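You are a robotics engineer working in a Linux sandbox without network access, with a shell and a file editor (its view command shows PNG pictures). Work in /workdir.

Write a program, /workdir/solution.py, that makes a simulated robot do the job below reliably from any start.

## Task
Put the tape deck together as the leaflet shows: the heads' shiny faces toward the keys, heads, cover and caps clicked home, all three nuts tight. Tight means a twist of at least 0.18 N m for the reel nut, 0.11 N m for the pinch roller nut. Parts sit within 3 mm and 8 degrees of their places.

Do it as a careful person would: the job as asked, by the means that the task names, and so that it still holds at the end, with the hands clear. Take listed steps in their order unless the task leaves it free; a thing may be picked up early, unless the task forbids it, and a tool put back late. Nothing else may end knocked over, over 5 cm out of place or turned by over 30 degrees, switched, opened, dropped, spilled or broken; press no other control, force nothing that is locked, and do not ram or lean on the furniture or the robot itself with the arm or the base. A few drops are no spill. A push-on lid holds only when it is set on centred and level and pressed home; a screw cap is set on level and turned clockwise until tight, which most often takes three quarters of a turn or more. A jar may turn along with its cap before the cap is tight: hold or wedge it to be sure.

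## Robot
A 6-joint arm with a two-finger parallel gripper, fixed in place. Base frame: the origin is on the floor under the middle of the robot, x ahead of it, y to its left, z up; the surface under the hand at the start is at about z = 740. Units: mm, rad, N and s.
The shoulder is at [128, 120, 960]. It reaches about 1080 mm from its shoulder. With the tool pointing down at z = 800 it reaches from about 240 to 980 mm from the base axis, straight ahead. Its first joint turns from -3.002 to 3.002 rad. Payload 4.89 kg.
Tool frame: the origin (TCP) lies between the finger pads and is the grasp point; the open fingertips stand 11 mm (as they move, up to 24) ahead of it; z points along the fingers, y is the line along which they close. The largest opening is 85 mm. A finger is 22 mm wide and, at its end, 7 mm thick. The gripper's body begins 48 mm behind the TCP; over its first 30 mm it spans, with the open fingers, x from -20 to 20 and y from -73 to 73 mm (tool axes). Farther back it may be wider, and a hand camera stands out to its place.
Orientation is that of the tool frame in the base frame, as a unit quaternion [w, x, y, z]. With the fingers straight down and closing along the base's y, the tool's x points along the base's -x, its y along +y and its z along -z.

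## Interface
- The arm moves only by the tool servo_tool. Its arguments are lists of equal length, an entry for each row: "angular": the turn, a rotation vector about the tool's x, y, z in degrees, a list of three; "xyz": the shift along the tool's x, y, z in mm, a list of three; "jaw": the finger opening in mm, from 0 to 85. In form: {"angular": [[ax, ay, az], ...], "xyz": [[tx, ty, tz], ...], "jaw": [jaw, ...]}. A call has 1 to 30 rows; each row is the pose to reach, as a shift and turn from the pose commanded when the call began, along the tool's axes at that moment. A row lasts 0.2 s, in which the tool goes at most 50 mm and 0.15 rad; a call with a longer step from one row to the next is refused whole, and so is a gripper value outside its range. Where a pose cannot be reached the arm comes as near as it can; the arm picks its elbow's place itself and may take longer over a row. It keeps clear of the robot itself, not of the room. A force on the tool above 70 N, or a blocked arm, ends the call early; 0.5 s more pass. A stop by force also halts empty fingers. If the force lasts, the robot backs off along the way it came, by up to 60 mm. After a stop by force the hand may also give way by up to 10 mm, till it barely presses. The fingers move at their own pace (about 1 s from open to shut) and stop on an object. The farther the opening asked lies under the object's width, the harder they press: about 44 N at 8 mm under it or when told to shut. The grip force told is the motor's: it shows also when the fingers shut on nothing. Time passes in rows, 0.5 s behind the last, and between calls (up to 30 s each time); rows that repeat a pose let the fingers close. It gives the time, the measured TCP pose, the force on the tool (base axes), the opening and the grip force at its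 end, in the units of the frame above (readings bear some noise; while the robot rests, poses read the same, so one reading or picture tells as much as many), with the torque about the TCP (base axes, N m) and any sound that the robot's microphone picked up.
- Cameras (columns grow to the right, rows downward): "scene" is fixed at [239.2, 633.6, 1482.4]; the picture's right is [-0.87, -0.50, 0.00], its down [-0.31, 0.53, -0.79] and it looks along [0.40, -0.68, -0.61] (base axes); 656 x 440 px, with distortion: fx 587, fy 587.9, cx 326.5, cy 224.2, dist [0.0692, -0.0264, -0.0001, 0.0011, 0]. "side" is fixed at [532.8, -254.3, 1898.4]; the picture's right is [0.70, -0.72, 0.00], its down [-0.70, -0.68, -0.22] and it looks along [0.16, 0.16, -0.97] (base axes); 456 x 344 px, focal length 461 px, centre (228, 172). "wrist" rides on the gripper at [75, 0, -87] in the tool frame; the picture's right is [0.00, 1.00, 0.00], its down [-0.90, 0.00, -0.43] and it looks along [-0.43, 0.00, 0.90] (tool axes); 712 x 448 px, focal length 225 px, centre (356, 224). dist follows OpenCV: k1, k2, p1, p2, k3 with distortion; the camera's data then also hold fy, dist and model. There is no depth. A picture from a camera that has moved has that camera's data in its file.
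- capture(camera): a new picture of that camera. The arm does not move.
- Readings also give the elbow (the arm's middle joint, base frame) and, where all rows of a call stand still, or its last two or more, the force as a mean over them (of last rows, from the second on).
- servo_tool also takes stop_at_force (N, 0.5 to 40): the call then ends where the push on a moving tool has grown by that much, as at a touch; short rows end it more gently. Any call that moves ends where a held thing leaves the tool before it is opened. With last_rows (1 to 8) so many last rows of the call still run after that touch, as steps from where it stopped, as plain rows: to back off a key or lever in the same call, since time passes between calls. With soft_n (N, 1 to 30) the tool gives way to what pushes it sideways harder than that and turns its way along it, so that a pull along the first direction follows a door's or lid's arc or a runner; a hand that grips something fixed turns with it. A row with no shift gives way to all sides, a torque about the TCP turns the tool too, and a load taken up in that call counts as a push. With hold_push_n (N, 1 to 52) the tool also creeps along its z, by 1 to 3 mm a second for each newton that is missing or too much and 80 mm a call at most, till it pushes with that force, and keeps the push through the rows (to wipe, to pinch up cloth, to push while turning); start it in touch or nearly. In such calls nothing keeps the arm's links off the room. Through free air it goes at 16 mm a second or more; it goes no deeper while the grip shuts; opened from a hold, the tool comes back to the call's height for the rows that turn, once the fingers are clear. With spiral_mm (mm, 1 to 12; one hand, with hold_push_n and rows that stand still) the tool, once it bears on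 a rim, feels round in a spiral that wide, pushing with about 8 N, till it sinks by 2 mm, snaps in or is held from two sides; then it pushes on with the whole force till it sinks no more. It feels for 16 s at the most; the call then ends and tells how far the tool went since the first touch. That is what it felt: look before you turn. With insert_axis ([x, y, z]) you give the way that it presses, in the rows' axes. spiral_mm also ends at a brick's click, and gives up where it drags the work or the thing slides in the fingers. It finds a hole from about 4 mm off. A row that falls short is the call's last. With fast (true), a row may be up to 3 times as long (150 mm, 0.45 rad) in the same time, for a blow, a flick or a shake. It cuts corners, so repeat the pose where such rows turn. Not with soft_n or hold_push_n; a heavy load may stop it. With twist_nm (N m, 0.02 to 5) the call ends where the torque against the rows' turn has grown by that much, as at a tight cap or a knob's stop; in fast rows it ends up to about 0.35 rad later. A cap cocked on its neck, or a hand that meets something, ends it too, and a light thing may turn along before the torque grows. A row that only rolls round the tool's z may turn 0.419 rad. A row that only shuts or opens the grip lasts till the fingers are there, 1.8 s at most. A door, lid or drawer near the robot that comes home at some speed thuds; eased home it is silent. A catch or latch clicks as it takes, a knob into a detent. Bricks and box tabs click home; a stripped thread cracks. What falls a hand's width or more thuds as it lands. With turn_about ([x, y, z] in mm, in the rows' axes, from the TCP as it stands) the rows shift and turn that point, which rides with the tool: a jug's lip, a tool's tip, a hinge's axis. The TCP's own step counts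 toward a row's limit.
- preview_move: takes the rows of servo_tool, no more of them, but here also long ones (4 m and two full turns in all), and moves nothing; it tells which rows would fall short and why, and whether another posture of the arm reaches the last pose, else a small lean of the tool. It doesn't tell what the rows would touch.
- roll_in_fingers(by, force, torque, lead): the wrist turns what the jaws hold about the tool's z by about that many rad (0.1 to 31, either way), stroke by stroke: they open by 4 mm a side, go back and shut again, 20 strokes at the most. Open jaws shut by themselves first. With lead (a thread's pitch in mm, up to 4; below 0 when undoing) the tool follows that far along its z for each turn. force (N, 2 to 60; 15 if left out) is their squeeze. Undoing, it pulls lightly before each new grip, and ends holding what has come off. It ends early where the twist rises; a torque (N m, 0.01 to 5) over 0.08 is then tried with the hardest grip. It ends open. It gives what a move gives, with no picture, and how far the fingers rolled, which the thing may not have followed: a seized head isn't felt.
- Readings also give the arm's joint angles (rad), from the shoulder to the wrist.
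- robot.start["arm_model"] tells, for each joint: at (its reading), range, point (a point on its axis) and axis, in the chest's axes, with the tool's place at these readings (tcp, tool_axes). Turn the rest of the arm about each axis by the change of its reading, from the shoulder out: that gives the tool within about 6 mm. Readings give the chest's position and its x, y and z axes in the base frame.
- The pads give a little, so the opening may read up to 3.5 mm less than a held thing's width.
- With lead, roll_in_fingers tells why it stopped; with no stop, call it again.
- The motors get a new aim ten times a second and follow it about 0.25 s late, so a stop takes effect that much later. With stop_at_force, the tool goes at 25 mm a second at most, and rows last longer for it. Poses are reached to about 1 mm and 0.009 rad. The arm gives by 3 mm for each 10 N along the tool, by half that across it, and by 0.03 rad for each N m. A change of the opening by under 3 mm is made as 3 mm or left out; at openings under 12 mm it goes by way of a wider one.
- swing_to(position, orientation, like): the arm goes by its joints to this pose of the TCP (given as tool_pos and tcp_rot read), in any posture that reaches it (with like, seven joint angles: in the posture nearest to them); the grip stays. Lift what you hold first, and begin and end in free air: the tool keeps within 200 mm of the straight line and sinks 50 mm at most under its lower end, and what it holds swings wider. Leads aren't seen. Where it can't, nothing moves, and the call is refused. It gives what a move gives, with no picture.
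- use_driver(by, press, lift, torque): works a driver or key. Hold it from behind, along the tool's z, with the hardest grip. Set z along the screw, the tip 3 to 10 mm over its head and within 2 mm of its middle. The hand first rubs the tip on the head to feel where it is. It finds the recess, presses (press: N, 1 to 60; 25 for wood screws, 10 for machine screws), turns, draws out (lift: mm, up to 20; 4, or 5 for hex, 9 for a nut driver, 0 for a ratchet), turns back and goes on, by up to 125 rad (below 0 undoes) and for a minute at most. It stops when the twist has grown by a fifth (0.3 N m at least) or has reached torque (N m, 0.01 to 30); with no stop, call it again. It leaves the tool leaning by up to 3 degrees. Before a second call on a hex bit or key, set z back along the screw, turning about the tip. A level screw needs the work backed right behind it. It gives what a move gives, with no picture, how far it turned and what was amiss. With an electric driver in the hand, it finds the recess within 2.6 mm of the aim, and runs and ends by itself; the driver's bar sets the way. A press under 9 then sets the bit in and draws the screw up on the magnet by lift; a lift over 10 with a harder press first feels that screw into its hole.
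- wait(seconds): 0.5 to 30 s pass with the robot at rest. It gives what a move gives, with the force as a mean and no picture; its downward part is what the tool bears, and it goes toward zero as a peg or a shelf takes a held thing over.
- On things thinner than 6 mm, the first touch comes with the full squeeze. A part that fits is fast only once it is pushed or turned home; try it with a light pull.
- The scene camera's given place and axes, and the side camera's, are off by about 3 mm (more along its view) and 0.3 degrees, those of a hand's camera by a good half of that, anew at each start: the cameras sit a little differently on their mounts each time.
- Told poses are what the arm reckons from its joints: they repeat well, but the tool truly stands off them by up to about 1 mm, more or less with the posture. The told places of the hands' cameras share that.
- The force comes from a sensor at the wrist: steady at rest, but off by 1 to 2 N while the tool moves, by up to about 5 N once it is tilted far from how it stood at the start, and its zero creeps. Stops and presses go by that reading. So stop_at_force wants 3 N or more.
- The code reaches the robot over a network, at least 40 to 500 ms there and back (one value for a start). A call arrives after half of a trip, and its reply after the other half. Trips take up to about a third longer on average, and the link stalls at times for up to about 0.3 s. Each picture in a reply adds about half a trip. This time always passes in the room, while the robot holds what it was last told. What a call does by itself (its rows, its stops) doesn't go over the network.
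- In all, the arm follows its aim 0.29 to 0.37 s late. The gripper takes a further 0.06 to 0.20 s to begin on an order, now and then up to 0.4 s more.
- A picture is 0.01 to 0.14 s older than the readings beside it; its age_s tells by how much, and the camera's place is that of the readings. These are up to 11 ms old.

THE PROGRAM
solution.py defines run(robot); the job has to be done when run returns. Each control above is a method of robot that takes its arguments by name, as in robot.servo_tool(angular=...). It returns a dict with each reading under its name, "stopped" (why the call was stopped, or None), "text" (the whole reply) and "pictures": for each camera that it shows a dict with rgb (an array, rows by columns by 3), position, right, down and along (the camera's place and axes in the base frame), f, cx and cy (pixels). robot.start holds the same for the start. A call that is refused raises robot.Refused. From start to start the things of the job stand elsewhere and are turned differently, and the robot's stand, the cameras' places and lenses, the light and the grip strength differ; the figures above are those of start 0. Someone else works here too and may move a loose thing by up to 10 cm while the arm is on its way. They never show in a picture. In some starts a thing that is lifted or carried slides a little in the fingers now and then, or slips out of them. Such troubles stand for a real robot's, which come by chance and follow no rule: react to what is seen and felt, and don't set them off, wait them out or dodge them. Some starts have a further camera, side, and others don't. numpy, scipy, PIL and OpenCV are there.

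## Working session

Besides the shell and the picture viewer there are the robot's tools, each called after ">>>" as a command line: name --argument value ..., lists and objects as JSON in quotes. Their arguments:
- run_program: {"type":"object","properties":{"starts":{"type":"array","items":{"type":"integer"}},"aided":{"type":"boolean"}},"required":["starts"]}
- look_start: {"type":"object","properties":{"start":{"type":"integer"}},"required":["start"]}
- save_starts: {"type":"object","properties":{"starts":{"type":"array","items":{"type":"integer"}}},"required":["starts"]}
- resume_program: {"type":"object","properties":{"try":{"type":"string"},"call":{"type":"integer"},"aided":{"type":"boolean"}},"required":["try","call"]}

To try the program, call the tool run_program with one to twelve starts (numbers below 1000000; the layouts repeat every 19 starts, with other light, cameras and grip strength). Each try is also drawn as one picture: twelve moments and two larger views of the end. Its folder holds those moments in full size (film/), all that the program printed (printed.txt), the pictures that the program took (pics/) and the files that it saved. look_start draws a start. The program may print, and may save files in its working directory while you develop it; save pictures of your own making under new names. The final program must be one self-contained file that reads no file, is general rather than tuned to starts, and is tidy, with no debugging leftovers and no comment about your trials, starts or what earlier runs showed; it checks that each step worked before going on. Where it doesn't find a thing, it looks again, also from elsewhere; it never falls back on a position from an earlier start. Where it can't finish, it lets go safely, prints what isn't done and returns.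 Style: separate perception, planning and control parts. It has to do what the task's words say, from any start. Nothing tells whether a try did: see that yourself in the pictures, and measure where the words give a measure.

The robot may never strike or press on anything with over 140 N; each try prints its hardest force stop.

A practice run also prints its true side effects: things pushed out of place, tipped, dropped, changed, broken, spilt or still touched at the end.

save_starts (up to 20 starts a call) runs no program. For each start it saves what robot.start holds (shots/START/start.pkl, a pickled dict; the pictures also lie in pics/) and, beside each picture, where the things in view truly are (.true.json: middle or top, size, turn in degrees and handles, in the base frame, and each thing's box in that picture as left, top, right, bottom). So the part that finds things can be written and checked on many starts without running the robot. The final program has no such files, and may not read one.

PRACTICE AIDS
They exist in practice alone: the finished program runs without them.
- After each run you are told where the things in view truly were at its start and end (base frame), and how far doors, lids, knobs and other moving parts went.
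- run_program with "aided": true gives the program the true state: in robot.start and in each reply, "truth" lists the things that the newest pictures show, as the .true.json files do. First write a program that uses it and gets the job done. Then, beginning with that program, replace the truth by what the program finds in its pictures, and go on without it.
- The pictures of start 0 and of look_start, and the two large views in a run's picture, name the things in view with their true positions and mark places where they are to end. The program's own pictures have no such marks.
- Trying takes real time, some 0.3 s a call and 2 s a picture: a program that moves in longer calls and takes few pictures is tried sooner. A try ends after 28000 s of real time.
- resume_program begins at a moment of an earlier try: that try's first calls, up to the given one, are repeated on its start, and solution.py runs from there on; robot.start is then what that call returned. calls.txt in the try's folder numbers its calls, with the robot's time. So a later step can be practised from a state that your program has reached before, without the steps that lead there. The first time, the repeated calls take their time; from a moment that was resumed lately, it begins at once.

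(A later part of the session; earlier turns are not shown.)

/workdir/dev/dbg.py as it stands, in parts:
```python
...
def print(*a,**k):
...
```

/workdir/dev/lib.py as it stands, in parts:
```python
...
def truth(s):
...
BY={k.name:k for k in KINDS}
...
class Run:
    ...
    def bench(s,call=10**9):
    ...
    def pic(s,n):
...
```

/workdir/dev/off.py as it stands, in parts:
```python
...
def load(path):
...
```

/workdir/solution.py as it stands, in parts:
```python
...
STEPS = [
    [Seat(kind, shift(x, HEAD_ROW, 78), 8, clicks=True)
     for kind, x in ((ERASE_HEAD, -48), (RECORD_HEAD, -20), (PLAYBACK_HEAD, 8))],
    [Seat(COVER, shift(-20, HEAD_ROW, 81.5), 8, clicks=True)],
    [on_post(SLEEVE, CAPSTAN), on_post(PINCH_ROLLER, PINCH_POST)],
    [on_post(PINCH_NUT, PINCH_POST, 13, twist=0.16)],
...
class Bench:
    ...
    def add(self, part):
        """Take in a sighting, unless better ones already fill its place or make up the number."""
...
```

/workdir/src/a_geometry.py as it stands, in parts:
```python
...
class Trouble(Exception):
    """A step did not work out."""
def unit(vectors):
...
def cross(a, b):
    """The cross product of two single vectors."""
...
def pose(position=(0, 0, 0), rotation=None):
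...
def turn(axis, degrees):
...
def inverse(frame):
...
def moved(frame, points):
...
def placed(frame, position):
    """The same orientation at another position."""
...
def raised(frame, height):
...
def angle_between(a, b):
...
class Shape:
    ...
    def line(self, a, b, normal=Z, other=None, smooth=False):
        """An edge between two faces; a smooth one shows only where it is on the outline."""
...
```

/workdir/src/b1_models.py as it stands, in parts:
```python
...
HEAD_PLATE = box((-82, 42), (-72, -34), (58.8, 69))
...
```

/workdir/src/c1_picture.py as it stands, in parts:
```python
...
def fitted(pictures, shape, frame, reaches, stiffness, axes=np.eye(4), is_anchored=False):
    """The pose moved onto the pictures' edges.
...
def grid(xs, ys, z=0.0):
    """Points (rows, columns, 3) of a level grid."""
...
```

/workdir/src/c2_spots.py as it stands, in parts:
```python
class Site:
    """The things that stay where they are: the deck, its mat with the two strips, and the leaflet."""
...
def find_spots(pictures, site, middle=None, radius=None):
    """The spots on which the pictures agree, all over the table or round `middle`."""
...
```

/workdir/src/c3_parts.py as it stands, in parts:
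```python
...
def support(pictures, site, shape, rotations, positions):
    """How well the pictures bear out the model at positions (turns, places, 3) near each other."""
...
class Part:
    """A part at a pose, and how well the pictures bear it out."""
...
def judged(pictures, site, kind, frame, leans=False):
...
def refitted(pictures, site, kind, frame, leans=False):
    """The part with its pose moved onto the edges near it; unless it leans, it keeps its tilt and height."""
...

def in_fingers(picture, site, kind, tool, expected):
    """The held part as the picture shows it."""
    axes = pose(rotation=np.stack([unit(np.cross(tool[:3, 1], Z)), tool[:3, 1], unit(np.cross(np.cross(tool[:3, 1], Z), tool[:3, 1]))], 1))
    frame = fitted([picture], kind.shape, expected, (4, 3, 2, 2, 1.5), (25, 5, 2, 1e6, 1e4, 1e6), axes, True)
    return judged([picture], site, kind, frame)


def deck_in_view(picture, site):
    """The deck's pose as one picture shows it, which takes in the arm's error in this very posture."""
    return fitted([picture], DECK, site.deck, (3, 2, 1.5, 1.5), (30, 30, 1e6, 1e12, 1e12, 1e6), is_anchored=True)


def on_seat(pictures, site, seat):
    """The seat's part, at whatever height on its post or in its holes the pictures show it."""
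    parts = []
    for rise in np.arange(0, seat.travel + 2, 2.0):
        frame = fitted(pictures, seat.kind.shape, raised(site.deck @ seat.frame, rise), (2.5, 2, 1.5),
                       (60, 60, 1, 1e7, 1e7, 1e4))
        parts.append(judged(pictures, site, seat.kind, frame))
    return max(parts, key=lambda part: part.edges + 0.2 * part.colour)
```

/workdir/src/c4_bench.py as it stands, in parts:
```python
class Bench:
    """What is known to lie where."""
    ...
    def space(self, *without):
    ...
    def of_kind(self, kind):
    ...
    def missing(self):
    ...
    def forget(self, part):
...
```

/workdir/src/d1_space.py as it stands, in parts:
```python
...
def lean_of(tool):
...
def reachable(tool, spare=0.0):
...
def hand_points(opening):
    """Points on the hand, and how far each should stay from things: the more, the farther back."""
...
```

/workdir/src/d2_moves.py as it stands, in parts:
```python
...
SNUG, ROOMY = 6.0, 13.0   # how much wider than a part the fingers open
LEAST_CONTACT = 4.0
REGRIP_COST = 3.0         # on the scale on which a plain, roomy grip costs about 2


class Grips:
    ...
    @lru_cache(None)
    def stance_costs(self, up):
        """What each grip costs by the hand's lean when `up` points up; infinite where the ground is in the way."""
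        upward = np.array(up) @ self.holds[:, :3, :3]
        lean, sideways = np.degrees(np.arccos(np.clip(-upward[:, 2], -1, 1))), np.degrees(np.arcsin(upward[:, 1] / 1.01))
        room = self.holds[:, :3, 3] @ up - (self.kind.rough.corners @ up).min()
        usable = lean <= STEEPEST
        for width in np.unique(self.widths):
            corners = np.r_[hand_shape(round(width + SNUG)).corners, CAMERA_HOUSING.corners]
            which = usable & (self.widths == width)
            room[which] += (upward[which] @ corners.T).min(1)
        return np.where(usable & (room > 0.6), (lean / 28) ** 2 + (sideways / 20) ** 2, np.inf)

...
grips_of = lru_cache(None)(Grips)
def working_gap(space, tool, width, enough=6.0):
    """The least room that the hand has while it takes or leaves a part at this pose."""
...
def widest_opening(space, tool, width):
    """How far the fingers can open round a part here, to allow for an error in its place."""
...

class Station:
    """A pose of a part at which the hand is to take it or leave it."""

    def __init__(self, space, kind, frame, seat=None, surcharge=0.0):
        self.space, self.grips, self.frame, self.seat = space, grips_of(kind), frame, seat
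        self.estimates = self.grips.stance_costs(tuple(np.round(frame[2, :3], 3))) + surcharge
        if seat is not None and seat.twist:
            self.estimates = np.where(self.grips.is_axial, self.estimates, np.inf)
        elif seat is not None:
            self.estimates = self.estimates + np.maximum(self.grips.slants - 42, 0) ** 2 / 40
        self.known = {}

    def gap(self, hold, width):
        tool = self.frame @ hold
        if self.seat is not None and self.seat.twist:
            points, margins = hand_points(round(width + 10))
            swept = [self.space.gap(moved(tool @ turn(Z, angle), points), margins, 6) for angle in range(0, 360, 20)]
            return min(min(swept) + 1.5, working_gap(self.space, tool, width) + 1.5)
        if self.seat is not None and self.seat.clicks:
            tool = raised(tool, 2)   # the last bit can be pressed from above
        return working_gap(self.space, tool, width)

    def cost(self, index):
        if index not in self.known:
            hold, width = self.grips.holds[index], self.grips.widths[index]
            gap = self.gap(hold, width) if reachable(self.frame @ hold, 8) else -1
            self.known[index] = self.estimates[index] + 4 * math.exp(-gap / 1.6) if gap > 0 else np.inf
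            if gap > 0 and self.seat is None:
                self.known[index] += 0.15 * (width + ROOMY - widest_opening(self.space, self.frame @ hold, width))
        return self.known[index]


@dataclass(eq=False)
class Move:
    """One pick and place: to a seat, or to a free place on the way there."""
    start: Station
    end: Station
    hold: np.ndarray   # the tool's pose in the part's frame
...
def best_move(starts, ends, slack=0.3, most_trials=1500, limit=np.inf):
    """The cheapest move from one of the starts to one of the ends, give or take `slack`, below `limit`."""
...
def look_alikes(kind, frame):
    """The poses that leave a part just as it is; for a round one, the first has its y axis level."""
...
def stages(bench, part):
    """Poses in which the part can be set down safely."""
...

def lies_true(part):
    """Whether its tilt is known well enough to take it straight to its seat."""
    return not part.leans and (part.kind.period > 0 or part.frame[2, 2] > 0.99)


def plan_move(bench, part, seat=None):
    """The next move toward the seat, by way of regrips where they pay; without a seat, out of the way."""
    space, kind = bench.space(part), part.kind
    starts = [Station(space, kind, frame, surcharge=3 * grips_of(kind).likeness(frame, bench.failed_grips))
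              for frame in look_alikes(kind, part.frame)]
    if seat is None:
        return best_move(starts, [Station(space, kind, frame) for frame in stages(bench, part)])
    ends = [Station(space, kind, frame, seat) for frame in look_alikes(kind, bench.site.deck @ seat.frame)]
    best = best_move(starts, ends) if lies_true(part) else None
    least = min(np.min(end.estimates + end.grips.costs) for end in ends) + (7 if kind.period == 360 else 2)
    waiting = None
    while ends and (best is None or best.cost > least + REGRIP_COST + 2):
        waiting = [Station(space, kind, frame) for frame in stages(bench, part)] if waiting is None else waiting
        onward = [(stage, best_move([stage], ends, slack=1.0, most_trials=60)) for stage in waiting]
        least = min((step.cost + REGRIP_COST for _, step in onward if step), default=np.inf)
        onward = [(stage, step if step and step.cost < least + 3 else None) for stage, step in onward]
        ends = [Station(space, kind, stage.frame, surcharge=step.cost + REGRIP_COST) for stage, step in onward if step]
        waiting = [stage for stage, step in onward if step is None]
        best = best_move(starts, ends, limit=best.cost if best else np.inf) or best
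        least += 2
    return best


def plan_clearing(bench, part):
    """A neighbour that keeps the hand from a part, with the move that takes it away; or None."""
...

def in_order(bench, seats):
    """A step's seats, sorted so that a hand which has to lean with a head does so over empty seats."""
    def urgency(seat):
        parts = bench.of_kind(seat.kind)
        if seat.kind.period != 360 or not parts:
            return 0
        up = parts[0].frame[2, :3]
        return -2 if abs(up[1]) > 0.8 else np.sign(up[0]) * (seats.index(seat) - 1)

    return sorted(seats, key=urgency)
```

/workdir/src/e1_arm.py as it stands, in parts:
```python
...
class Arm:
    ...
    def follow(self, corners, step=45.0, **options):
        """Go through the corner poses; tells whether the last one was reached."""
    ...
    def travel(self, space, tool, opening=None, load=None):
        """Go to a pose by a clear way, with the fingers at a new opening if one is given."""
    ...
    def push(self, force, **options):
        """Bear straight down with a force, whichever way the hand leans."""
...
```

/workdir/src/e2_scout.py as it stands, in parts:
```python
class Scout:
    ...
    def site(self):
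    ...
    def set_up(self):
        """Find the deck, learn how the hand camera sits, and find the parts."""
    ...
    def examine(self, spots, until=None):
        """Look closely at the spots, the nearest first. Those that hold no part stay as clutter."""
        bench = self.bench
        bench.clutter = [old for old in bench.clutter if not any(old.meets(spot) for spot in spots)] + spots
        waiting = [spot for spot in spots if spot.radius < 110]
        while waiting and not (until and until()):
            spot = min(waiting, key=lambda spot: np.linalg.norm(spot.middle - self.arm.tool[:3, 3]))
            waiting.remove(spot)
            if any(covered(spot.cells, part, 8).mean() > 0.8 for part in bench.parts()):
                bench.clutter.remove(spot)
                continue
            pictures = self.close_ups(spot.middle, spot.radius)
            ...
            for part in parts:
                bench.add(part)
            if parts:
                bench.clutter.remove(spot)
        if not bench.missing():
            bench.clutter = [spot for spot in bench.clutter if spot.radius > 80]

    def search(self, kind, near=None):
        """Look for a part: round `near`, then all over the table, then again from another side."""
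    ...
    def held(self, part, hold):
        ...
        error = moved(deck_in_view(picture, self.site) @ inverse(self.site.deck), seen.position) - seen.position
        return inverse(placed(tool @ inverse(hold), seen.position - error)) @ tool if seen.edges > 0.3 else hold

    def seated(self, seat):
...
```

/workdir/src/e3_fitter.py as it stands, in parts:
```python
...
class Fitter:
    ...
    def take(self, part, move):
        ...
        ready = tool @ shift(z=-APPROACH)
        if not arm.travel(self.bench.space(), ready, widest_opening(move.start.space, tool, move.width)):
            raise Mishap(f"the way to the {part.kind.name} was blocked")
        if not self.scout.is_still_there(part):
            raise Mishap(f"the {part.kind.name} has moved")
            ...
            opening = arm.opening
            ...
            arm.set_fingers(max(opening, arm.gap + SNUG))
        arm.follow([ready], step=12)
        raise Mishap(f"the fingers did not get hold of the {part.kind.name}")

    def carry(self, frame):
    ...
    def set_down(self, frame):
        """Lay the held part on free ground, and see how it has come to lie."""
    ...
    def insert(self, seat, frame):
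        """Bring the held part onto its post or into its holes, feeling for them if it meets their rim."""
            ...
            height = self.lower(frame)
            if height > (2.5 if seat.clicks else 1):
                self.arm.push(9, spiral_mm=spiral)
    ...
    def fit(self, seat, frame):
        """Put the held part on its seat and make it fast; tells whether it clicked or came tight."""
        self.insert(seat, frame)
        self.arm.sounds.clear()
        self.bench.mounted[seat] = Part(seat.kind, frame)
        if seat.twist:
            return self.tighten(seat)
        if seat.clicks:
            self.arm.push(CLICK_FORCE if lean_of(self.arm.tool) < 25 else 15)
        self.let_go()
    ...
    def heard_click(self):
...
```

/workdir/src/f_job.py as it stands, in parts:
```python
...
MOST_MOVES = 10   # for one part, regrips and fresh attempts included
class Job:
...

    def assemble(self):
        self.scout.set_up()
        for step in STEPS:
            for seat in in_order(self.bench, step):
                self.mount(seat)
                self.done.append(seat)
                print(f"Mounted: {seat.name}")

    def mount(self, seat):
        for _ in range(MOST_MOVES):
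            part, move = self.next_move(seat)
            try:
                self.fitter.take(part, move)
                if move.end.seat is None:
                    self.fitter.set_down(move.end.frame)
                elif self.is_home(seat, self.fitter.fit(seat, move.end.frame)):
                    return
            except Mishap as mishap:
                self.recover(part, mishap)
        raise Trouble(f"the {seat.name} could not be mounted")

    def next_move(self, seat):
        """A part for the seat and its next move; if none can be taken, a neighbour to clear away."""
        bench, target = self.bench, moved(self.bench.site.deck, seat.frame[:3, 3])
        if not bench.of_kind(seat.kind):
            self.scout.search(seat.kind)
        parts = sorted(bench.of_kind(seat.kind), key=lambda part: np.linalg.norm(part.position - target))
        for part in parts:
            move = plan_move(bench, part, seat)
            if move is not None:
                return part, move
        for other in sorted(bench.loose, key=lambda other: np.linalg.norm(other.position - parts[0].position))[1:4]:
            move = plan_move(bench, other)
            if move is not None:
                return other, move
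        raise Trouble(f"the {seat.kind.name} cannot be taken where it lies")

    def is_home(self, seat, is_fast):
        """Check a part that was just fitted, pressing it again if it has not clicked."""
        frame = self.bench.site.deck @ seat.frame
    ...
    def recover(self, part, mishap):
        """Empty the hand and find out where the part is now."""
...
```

```bash
cd /workdir; python - <<'EOF'
s=open('src/d2_moves.py').read()
def rep(a,b):
    global s
    assert a in s,a
    s=s.replace(a,b,1)
rep('''    def stance_costs(self, up):
        """What each grip costs by the hand's lean when `up` points up; infinite where the ground is in the way."""''','''    def stances(self, up):
        """When `up` points up: each grip's cost by the hand's lean, and how high the hand stays over the part's foot."""''')
rep('''        return np.where(usable & (room > 0.6), (lean / 28) ** 2 + (sideways / 20) ** 2, np.inf)''','''        return np.where(usable, (lean / 28) ** 2 + (sideways / 20) ** 2, np.inf), room''')
a=s.index('class Station:'); b=s.index('@dataclass(eq=False)\nclass Move')
s=s[:a]+'''class Station:
    """A pose of a part at which the hand is to take it or leave it; it may be let go up to `leeway` higher."""

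    def __init__(self, space, kind, frame, seat=None, surcharge=0.0, leeway=0.0):
        self.space, self.grips, self.frame, self.seat = space, grips_of(kind), frame, seat
        costs, room = self.grips.stances(tuple(np.round(frame[2, :3], 3)))
        self.drops = np.clip(1.6 - room, 0, leeway)
        self.estimates = np.where(room + self.drops > 0.6, costs + surcharge + 0.7 * self.drops, np.inf)
        if seat is not None and seat.twist:
            self.estimates[~self.grips.is_axial] = np.inf
        elif seat is not None:
            self.estimates += np.maximum(self.grips.slants - 42, 0) ** 2 / 40
        self.known = {}

    def gap(self, index):
        tool, width = raised(self.frame @ self.grips.holds[index], self.drops[index]), self.grips.widths[index]
        if not reachable(tool, 8):
            return -np.inf
        if self.seat is not None and self.seat.twist:
            points, margins = hand_points(round(width + 10))
            swept = [self.space.gap(moved(tool @ turn(Z, angle), points), margins, 6) for angle in range(0, 360, 20)]
            return min(min(swept) + 1.5, working_gap(self.space, tool, width) + 1.5)
        if self.seat is not None and self.seat.clicks:
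            tool = raised(tool, 2 - self.drops[index])   # the last bit can be pressed from above
        return working_gap(self.space, tool, width)

    def cost(self, index):
        if index not in self.known:
            gap, width = self.gap(index), self.grips.widths[index]
            self.known[index] = self.estimates[index] + 4 * math.exp(-gap / 1.6) if gap > 0 else np.inf
            if gap > 0 and self.seat is None:
                opening = widest_opening(self.space, self.frame @ self.grips.holds[index], width)
                self.known[index] += 0.15 * (width + ROOMY - opening)
        return self.known[index]


'''+s[b:]
rep('''        return best_move(starts, [Station(space, kind, frame) for frame in stages(bench, part)])
    ends = [Station(space, kind, frame, seat) for frame in look_alikes(kind, bench.site.deck @ seat.frame)]''','''        return best_move(starts, [Station(space, kind, frame, leeway=LEEWAY) for frame in stages(bench, part)])
    ends = [Station(space, kind, frame, seat, leeway=2 * seat.clicks)
            for frame in look_alikes(kind, bench.site.deck @ seat.frame)]''')
rep('''        ends = [Station(space, kind, stage.frame, surcharge=step.cost + REGRIP_COST) for stage, step in onward if step]''','''        ends = [Station(space, kind, stage.frame, surcharge=step.cost + REGRIP_COST, leeway=LEEWAY)
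                for stage, step in onward if step]''')
rep("LEAST_CONTACT = 4.0\n","LEAST_CONTACT = 4.0\nLEEWAY = 3.5              # how far above the ground a part may be let go\n")
a=s.index('def in_order(')
s=s[:a]+'''def most_urgent(bench, seats):
    """Of a step's open seats, the one to work on: a hand that leans with a head should do so over empty seats."""
    def rank(seat):
        parts = bench.of_kind(seat.kind)
        if seat.kind.period != 360 or not parts:
            return 0
        up = parts[0].frame[2, :3]
        return -100 if abs(up[0]) < 0.7 else np.sign(up[0]) * (seat.frame[0, 3] - HEAD_PLATE.frame[0, 3])

    return min(seats, key=rank)
'''
open('src/d2_moves.py','w').write(s)
EOF
cat > dev/t14.py <<'EOF'
exec(open('/workdir/dev/lib.py').read())
def simulate(b,verbose=False):
    for step in STEPS:
        todo=[s for s in step if s not in b.mounted]; n=0
        while todo:
            seat=most_urgent(b,todo); ps=b.of_kind(seat.kind); t0=time.time(); n+=1
            m=ps and n<12 and plan_move(b,ps[0],seat)
            if not m:
                if ps: print('  ',seat.name,'NONE'); b.forget(ps[0])
                todo.remove(seat); b.mounted[seat]=Part(seat.kind,b.site.deck@seat.frame); continue
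            part=ps[0]; i=[i for i,h in enumerate(m.start.grips.holds) if np.array_equal(h,m.hold)][0]
            if m.cost>5 or verbose: print('  ',seat.name,f'{lean_of(m.start.frame@m.hold):.0f}>{lean_of(m.end.frame@m.hold):.0f} w{m.width:.0f} g{m.start.gap(i):.1f},{m.end.gap(i):.1f} d{m.end.drops[i]:.1f} c{m.cost:.1f}','SEAT' if m.end.seat else m.end.frame[2,:3].round(),f'{time.time()-t0:.0f}s',flush=True)
            b.forget(part)
            if m.end.seat: todo.remove(seat); b.mounted[seat]=Part(seat.kind,m.end.frame)
            else: b.loose.insert(0,Part(part.kind,m.end.frame))
if __name__=='__main__':
  for s in map(int,sys.argv[1:]):
    deck,mount=pickle.load(open(f'/tmp/cal_011_start{s}.pkl','rb')); b=Bench(Site(deck))
    for n,F,l in pickle.load(open(f'/tmp/parts{s}.pkl','rb')): b.add(Part(BY[n],F,leans=l))
    print('start',s); simulate(b)
EOF
(python dev/t14.py 11 17 8 > /tmp/o1.txt) 2>&1 & (python dev/t14.py 13 15 4 > /tmp/o2.txt); wait; cat /tmp/o1.txt /tmp/o2.txt
```

```text
start 11
   erase head 20>20 w18 g1.8,2.7 d0.0 c18.3 [1. 0. 0.] 3s
   erase head 50>40 w18 g1.9,2.2 d0.0 c10.3 SEAT 0s
   record head 50>40 w18 g1.1,4.9 d0.0 c11.0 SEAT 0s
   playback head 10>10 w18 g2.9,2.5 d0.0 c16.0 [1. 0. 0.] 3s
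   playback head 50>40 w18 g1.9,2.2 d0.0 c10.3 SEAT 0s
   left roller cap 60>30 w18 g2.4,0.0 d3.5 c24.2 [0. 0. 1.] 1s
start 17
   erase head 50>40 w18 g2.5,2.2 d0.0 c9.9 SEAT 0s
   record head 5>5 w26 g2.7,3.5 d0.0 c18.2 [1. 0. 0.] 3s
   record head 50>40 w18 g1.9,2.2 d0.0 c10.3 SEAT 0s
   playback head 0>0 w26 g1.2,3.4 d0.0 c19.9 [1. 0. 0.] 3s
   playback head 50>40 w18 g1.9,2.2 d0.0 c10.3 SEAT 0s
   left roller cap 45>45 w18 g0.9,0.8 d3.2 c45.5 [1. 0. 0.] 1s
   left roller cap 60>30 w18 g0.8,0.0 d3.5 c25.8 [0. 0. 1.] 1s
start 8
   erase head 15>15 w26 g0.1,3.6 d0.0 c24.0 [ 0. -1.  0.] 4s
   erase head 50>40 w16 g0.6,2.9 d0.0 c12.1 SEAT 0s
   playback head 50>40 w18 g1.3,1.4 d0.0 c11.0 SEAT 0s
   record head 5>5 w18 g3.1,3.5 d0.0 c20.8 [1. 0. 0.] 3s
   record head 55>35 w18 g0.1,0.5 d0.0 c15.6 SEAT 3s
   pinch roller nut 0>0 w21 g1.1,4.8 d0.0 c28.1 [1. 0. 0.] 7s
   pinch roller nut 60>30 w21 g2.3,0.7 d0.7 c21.1 [0. 0. 1.] 9s
   right roller cap NONE
start 13
   record head 50>30 w16 g2.2,3.1 d0.0 c42.2 [ 0.  0. -1.] 5s
   record head 35>55 w18 g2.0,2.0 d0.0 c23.9 [1. 0. 0.] 4s
   erase head 50>40 w18 g2.4,2.2 d0.0 c10.0 SEAT 0s
   record head 50>40 w18 g1.9,2.2 d0.0 c10.3 SEAT 0s
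   playback head 0>0 w26 g3.8,3.4 d0.0 c17.3 [1. 0. 0.] 3s
   playback head 50>40 w18 g1.9,2.2 d0.0 c10.3 SEAT 0s
   head cover 45>45 w12 g6.0,6.0 d0.0 c16.5 [1. 0. 0.] 1s
   head cover 50>40 w32 g6.0,6.0 d0.0 c6.6 SEAT 0s
start 15
   erase head 45>45 w18 g2.2,1.2 d0.0 c11.5 SEAT 0s
   record head 50>40 w18 g2.3,2.2 d0.0 c10.0 SEAT 0s
   playback head 15>5 w18 g1.8,3.5 d0.0 c16.4 [1. 0. 0.] 3s
   playback head 50>40 w18 g1.9,2.2 d0.0 c10.3 SEAT 0s
   head cover 45>45 w12 g6.0,6.0 d0.0 c16.5 [1. 0. 0.] 0s
   head cover 50>40 w32 g6.0,6.0 d0.0 c6.6 SEAT 0s
start 4
   erase head 55>35 w18 g2.3,3.2 d0.0 c9.5 SEAT 0s
   record head 5>5 w18 g4.2,3.5 d0.0 c15.1 [1. 0. 0.] 3s
   record head 50>40 w18 g1.9,2.2 d0.0 c10.3 SEAT 0s
   playback head 15>15 w26 g2.1,3.8 d0.0 c20.1 [1. 0. 0.] 7s
   playback head 50>40 w18 g1.9,2.2 d0.0 c10.3 SEAT 0s
   head cover 42>50 w32 g2.7,6.0 d0.0 c19.5 [1. 0. 0.] 2s
   head cover 50>40 w32 g6.0,6.0 d0.0 c6.6 SEAT 0s
   pinch roller nut 27>15 w21 g4.0,3.1 d0.0 c12.4 [0. 0. 1.] 5s
   right guide roller 26>10 w24 g4.1,2.6 d0.0 c9.6 [0. 0. 1.] 1s
```

```bash
cd /workdir; python - <<'EOF'
s=open('src/d2_moves.py').read()
def rep(a,b):
    global s
    assert a in s,a
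    s=s.replace(a,b,1)
rep('''def lies_true(''','''def releases(space, kind, frame, surcharge=0.0):
    """Where a part can be let go so as to settle in a pose: a squat round one also rights itself from a tilt."""
    stations = [Station(space, kind, frame, surcharge=surcharge, leeway=LEEWAY)]
    if kind.twins and not kind.period:
        for sign in (1, -1):
            tilted = frame @ turn(Y, sign * (25 if frame[2, 2] > 0.9 else 10))
            dip = moved(frame, kind.points)[:, 2].min() - moved(tilted, kind.points)[:, 2].min()
            stations.append(Station(space, kind, raised(tilted, dip), surcharge=surcharge + 2, leeway=LEEWAY))
    return stations


def lies_true(''')
rep('''        return best_move(starts, [Station(space, kind, frame, leeway=LEEWAY) for frame in stages(bench, part)])''','''        return best_move(starts, [end for frame in stages(bench, part) for end in releases(space, kind, frame)])''')
rep('''        ends = [Station(space, kind, stage.frame, surcharge=step.cost + REGRIP_COST, leeway=LEEWAY)
                for stage, step in onward if step]''','''        ends = [end for stage, step in onward if step
                for end in releases(space, kind, stage.frame, step.cost + REGRIP_COST)]''')
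open('src/d2_moves.py','w').write(s)
EOF
sed -i 's/m.end.frame\[2,:3\].round(),/m.end.frame[2,:3].round(1),/; s/else: b.loose.insert(0,Part(part.kind,m.end.frame))/else:\n                up=m.end.frame[2,:3]; k=np.round(up); F=m.end.frame@aligning(k,up); F[2,3]=b.site.height(F[None,:3,3])[0]-(part.kind.rough.corners@k).min(); b.loose.insert(0,Part(part.kind,F))/' dev/t14.py
(python dev/t14.py 11 17 > /tmp/o1.txt) 2>&1 & (python dev/t14.py 8 > /tmp/o2.txt); wait; cat /tmp/o1.txt /tmp/o2.txt | grep -v head;  python - <<'EOF'
exec(open('/workdir/dev/lib.py').read())
s=8
deck,mount=pickle.load(open(f'/tmp/cal_011_start{s}.pkl','rb'))
for n,F,l in pickle.load(open(f'/tmp/parts{s}.pkl','rb')): 
    if 'cap' in n or 'nut' in n: print(n,(inverse(deck)@F)[:3,3],F[2,:3],l)
print([(t['name'],t['centre'],t['tilt']) for t in truth(8) if 'cap' in t['name']])
EOF
```

```text
start 11
   left roller cap 50>15 w18 g3.0,3.1 d0.0 c17.0 [-0.4  0.   0.9] 5s
start 17
   left roller cap 20>60 w18 g2.5,2.0 d0.0 c33.9 [ 1.   0.  -0.2] 4s
   left roller cap 45>20 w18 g1.8,1.9 d0.0 c18.1 [0.4 0.  0.9] 5s
start 8
   pinch roller nut 0>0 w21 g1.1,4.8 d0.0 c25.1 [1. 0. 0.] 6s
   pinch roller nut 35>30 w21 g1.8,2.7 d0.0 c17.4 [-0.4  0.   0.9] 8s
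   right roller cap NONE
roller cap [370.39 -73.     6.67] [0. 0. 1.] False
reel nut [425.   -73.25   0.56] [0. 0. 1.] False
pinch roller nut [ 199.04 -151.82    2.1 ] [ 1.  0. -0.] False
roller cap [  -7.12 -133.29    9.13] [0.88 0.   0.48] True
roller cap [-193.18 -113.09    6.13] [-0.  0.  1.] False
capstan sleeve [-202.36 -178.06    1.62] [0. 0. 1.] False
reel nut [-345.1    17.95    9.67] [-0.  0.  1.] False
[('capstan sleeve', [507.0, 232.0, 750.0], 0), ('roller cap', [572.0, 223.0, 755.0], 0), ('roller cap', [612.0, -340.0, 755.0], 0)]
```

```bash
cd /workdir; python - <<'EOF'
def edit(f):
    global s,cur
    cur=f; s=open(f).read()
def rep(a,b):
    global s
    assert a in s,a
    s=s.replace(a,b,1); open(cur,'w').write(s)
def between(a,b,new):
    global s
    i=s.index(a); j=s.index(b,i) if b else len(s); s=s[:i]+new+s[j:]; open(cur,'w').write(s)
edit('src/c3_parts.py')
between('def in_fingers(','def deck_in_view(','''def in_fingers(picture, site, kind, tool, expected):
    """The held part as the picture shows it. It may have slid, mostly downward, and swung about the closing line."""
    across = tool[:3, 1]
    level = unit(cross(across, Z))
    axes = pose(rotation=np.array([level, across, cross(level, across)]).T)
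    swings, slides = np.arange(-30, 31, 5), grid(np.arange(-4, 4.1, 1.0), np.arange(-9, 6.1, 1.0)).reshape(-1, 3)
    pivot = placed(tool, moved(tool, [0, 0, 20]))
    frames = np.array([pivot @ turn(Y, swing) @ inverse(pivot) @ expected for swing in swings])
    positions = frames[:, None, :3, 3] + slides[:, :2] @ axes[:3, [0, 2]].T
    scores = support([picture], site, kind.shape, frames[:, :3, :3], positions)
    scores -= 0.01 * scores.max() * (np.abs(swings[:, None]) / 4 + np.abs(slides[:, :2]) @ [3, 1])
    swing, slide = np.unravel_index(scores.argmax(), scores.shape)
    parts = []
    for frame in (expected, placed(frames[swing], positions[swing, slide])):
        frame = fitted([picture], kind.shape, frame, (4, 3, 2, 2, 1.5), (25, 5, 2, 1e6, 1e4, 1e6), axes, True)
        parts.append(judged([picture], site, kind, frame))
    return parts[int(parts[1].edges > parts[0].edges + 0.08)]


''')
between('def on_seat(',None,'''def on_seat(pictures, site, seat):
    """The seat's part, at whatever height on its post or in its holes the pictures show it.

    The deck is too motley a background for a colour to count against a part.
    """
    parts = []
    for rise in np.arange(0, seat.travel + 2, 2.0):
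        frame = fitted(pictures, seat.kind.shape, raised(site.deck @ seat.frame, rise), (2.5, 2, 1.5),
                       (60, 60, 1, 1e7, 1e7, 1e4), is_anchored=True)
        parts.append(judged(pictures, site, seat.kind, frame))
    best = max(parts, key=lambda part: part.edges + 0.2 * part.colour)
    if len(pictures) > 1:
        cocked = refitted(pictures, site, seat.kind, best.frame, leans=True)
        best = cocked if cocked.edges > best.edges + 0.08 else best
    best.colour = max(best.colour, 0)
    return best
''')
edit('src/e2_scout.py')
rep('''            if parts:
                bench.clutter.remove(spot)
''','''            if parts or (len(pictures) > 1 and not find_spots(pictures, self.site, spot.middle, spot.radius + 4)):
                bench.clutter.remove(spot)
''')
rep('''        if not bench.missing():
            bench.clutter = [spot for spot in bench.clutter if spot.radius > 80]
''','''        if not bench.missing():
            bench.clutter = [spot for spot in bench.clutter if spot.radius > 80]
''')
rep('''        return inverse(placed(tool @ inverse(hold), seen.position - error)) @ tool if seen.edges > 0.3 else hold
''','''        expected = tool @ inverse(hold)
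        has_swung = angle_between(seen.frame[:3, 2], expected[:3, 2]) > 5
        frame = placed(seen.frame if has_swung else expected, seen.position - error)
        return inverse(frame) @ tool if seen.edges > 0.3 else hold
''')
edit('src/e3_fitter.py')
rep('''        if not arm.travel(self.bench.space(), ready, widest_opening(move.start.space, tool, move.width)):
            raise''','''        if not arm.travel(self.bench.space(), ready, widest_opening(move.start.space, tool, move.width)):
            self.bench.failed_grips.append(tool)
            raise''')
rep('''        arm.follow([ready], step=12)
        raise''','''        arm.follow([ready], step=12)
        self.bench.failed_grips.append(tool)
        raise''')
rep('''            if height > (2.5 if seat.clicks else 1):''','''            if height > (seat.travel - 2.5 if seat.twist else 2.5 if seat.clicks else 1):''')
rep('''        self.insert(seat, frame)
        self.arm.sounds.clear()
''','''        self.arm.sounds.clear()
        self.insert(seat, frame)
''')
rep('''        if seat.clicks:
            self.arm.push(''','''        if seat.clicks and not self.heard_click():
            self.arm.push(''')
edit('src/f_job.py')
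between('    def assemble(','    def is_home(','''    def assemble(self):
        self.scout.set_up()
        for step in STEPS:
            moves = dict.fromkeys(step, 0)
            while seats := [seat for seat in step if seat not in self.done]:
                seat = most_urgent(self.bench, seats)
                moves[seat] += 1
                if moves[seat] > MOST_MOVES:
                    raise Trouble(f"the {seat.name} could not be mounted")
                self.advance(seat)

    def advance(self, seat):
        """Make one move toward filling a seat."""
        part, move = self.next_move(seat)
        try:
            self.fitter.take(part, move)
            if move.end.seat is None:
                self.fitter.set_down(move.end.frame)
            elif self.is_home(seat, self.fitter.fit(seat, move.end.frame)):
                self.done.append(seat)
                print(f"Mounted: {seat.name}")
        except Mishap as mishap:
            self.recover(part, mishap)

    def next_move(self, seat):
        """A part for the seat and its next move; if none can be taken, a neighbour to clear away."""
        bench, target = self.bench, moved(self.bench.site.deck, seat.frame[:3, 3])
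        if not bench.of_kind(seat.kind):
            self.scout.search(seat.kind)
        parts = sorted(bench.of_kind(seat.kind), key=lambda part: np.linalg.norm(part.position - target))
        for part in parts:
            if move := plan_move(bench, part, seat):
                return part, move
        for part in parts:
            if clearing := plan_clearing(bench, part):
                return clearing
        raise Trouble(f"the {seat.kind.name} cannot be taken where it lies")

''')
edit('src/e3_fitter.py')
EOF
sed -i 's/^_wrap(Fitter,.lower.*$/&\n_wrap(Fitter,"press",lambda r,f,s:_log("  pressed",f.arm.sounds))/' dev/dbg.py
sh build.sh dev/dbg.py; cat > dev/t23.py <<'EOF'
exec(open('/workdir/dev/lib.py').read())
for d in sys.argv[1:]:
    r=Run(d)
    for n,name,exp in pickle.load(open(r.d+'/inhand.pkl','rb')):
        p=r.pic(n); k=BY[name]; t=time.time(); a=in_fingers(p,p.bench.site,k,p.tool,exp); out=f'{n} {name} {a.position-exp[:3,3]} e{a.edges:.2f} {time.time()-t:.1f}s |'
        for dz,sw in ((4,0),(7,0),(3,15),(0,-20)):
            piv=placed(p.tool,moved(p.tool,[0,0,20])); e=raised(piv@turn(Y,sw)@inverse(piv)@exp,dz); c=in_fingers(p,p.bench.site,k,p.tool,e)
            out+=f' {(c.position-a.position).round(1)} {angle_between(c.frame[:3,2],a.frame[:3,2]):.0f}'
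        print(out.replace('  ',' '))
EOF
python dev/t23.py 014_start0 014_start5 014_start13 014_start7 | head -30
```

```text
2226 solution.py
75 erase head [0.23 0.19 0.2 ] e0.44 0.2s | [-0.3 -0.  1.1] 0 [-0.6 -0.  1.6] 5 [-0.7 0.1 1.4] 15 [ 0.5 -0.1 1.1] 19
80 erase head [ 0.19 0.05 -0.17] e0.56 0.1s | [-0.1 -0.1 3.2] 0 [-0.1 1.3 -2.8] 20 [-0.2 -0.8 1. ] 15 [ 0. -0. -0.] 0
83 record head [-0.18 0.05 1.63] e0.46 0.2s | [ 0. -0.1 0.2] 0 [ 0. -0.1 0.2] 0 [ 0. -0.6 -1.4] 15 [-0.  0.1 0.4] 20
86 playback head [ 0.81 -0.49 2.87] e0.39 0.1s | [-0.4 0.2 1.6] 0 [-0.9 0.2 2.9] 1 [-1.2 -0.3 1.5] 4 [ 0.3 0.1 -2.2] 21
69 erase head [0.18 0.04 0.84] e0.50 0.1s | [ 0. -0.2 0.4] 3 [-0. -0. 0.] 0 [ 0.1 -0.9 1.1] 16 [0. 0.2 0.3] 3
76 record head [-0.  -0.65 1.26] e0.32 0.1s | [0.3 0.4 1.5] 1 [0.5 0.7 2.7] 1 [0.8 0.7 2.7] 1 [-0.3 0.1 -5.2] 25
81 record head [-0.15 -0.03 -0.9 ] e0.53 0.1s | [ 0. 0. -0.] 0 [ 0. 0. -0.] 0 [-0.1 -0.7 1.2] 15 [ 0. 0. -0.] 0
84 guide roller [ 0.17 -1.37 -0.26] e0.74 0.1s | [ 0.1 -0.  0.5] 3 [-0. -0. -0.] 0 [ 0.6 -0.  0.8] 0 [-0.3 -0. -0. ] 3
89 capstan sleeve [-0.11 -0.81 0.92] e0.47 0.1s | [ 0.4 -0.1 1.1] 0 [ 0.1 -0.1 0.4] 0 [ 0.8 -0.1 1.6] 0 [-0. 0. 0.] 0
94 capstan sleeve [ 0.05 -0.7  0.09] e0.45 0.1s | [-0. -0.  0.3] 0 [-0. 0. -0.] 0 [-0.3 0.5 3.2] 16 [-0. -0.  0.3] 0
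99 capstan sleeve [-0.08 -0.8 -0.74] e0.45 0.1s | [ 0. -0. 0.] 0 [ 0.1 0. -0.2] 0 [-0.6 0.  0.8] 0 [-0. 0. 0.] 0
104 capstan sleeve [ 0.07 -0.68 0.28] e0.42 0.1s | [-0. -0. -0.] 0 [-0.6 0.1 1.4] 4 [-0.4 0.4 3.2] 15 [-0.1 0.  0.2] 0
109 capstan sleeve [ 0.07 -0.99 0.34] e0.43 0.1s | [-0.1 -0.  0.3] 0 [-0.1 -0.  0.3] 0 [-0.7 0.1 1. ] 0 [-0.1 -0.  0.3] 0
114 capstan sleeve [ 0.13 -0.63 0.49] e0.47 0.1s | [-0.1 -0.  0.2] 0 [-0.1 0.  0.2] 0 [-0.8 0.  1.1] 0 [-0.1 -0.  0.2] 0
119 capstan sleeve [ 0.11 -0.59 0.48] e0.47 0.1s | [-0.3 0.  1.4] 0 [-0.6 0.1 1.3] 4 [-0.9 0.  1.4] 0 [-0.1 -0.  0.2] 0
124 capstan sleeve [ 0.03 -0.33 -0.09] e0.49 0.1s | [-0.1 -0.  0.2] 0 [-0.6 0.1 1.3] 4 [-0.8 0.  1.2] 0 [ 0. 0. -0.] 0
129 capstan sleeve [ 0.12 -0.76 0.46] e0.43 0.1s | [-0.1 -0.1 0.2] 0 [-0.6 0.  1.3] 4 [-0.8 0.  1.2] 0 [-0.1 -0.1 0.2] 0
71 erase head [ 0.48 -0.21 -0.93] e0.61 0.1s | [ 0. -0.4 1.4] 0 [-0.  0.2 -0.7] 0 [-0.1 0.9 -2.1] 0 [-0.  0.1 -0.3] 0
78 playback head [0.3 0.96 1.33] e0.50 0.1s | [-0.3 -0.  0.9] 0 [-3.4 -1.2 1.5] 30 [-0.5 -0.1 1.7] 16 [ 0.1 -0. -1.6] 19
83 roller cap [0.18 0.69 1.13] e0.61 0.1s | [-0.3 0.  0.6] 0 [-0.2 0.  0.3] 0 [-0.8 0.  1.6] 16 [ 0.5 -0. -0.9] 19
88 capstan sleeve [-0.2  0.38 1.73] e0.55 0.1s | [0.3 0. 0.9] 0 [0.1 0. 0.4] 0 [0.9 0. 1.7] 0 [0.1 0. 0.4] 0
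93 reel platter [0.07 0.47 0.6 ] e0.66 0.2s | [-0.1 0.  0.4] 1 [-0.1 0.  0.2] 0 [-0.4 0.  0.6] 1 [ 0.3 -0. -0.5] 1
98 roller cap [0.11 0.71 0.89] e0.63 0.1s | [-0.3 -0.  0.6] 0 [-0.1 -0.  0.2] 0 [-0.7 -0.  1.6] 16 [-0.1 -0.  0.2] 0
103 roller cap [0.14 0.48 0.99] e0.63 0.1s | [-0.3 -0.  0.6] 0 [-0.4 -0.1 0.8] 4 [-0.8 -0.1 1.6] 16 [ 0.6 -0. -1. ] 19
108 roller cap [0.25 0.41 1.64] e0.62 0.1s | [-0.3 0.  0.6] 0 [-0.2 0.  0.3] 0 [-0.8 -0.  1.6] 16 [ 0.1 -0.  0.2] 4
113 reel nut [0.04 0.34 1.01] e0.67 0.1s | [-0.2 0.  0.4] 1 [-0.  0.  0.1] 0 [-0.6 0.  0.8] 0 [-0.  0.  0.1] 0
118 reel nut [-0.04 0.5  0.77] e0.63 0.1s | [-0.2 0.  0.4] 1 [-0.  0.  0.1] 1 [-0.6 0.  0.8] 0 [-0. 0. 0.] 0
123 reel nut [-0.02 0.61 0.55] e0.66 0.1s | [-0.2 0.  0.4] 1 [-0.  0.  0.1] 1 [-0.6 0.  0.8] 0 [-0. 0. 0.] 0
```

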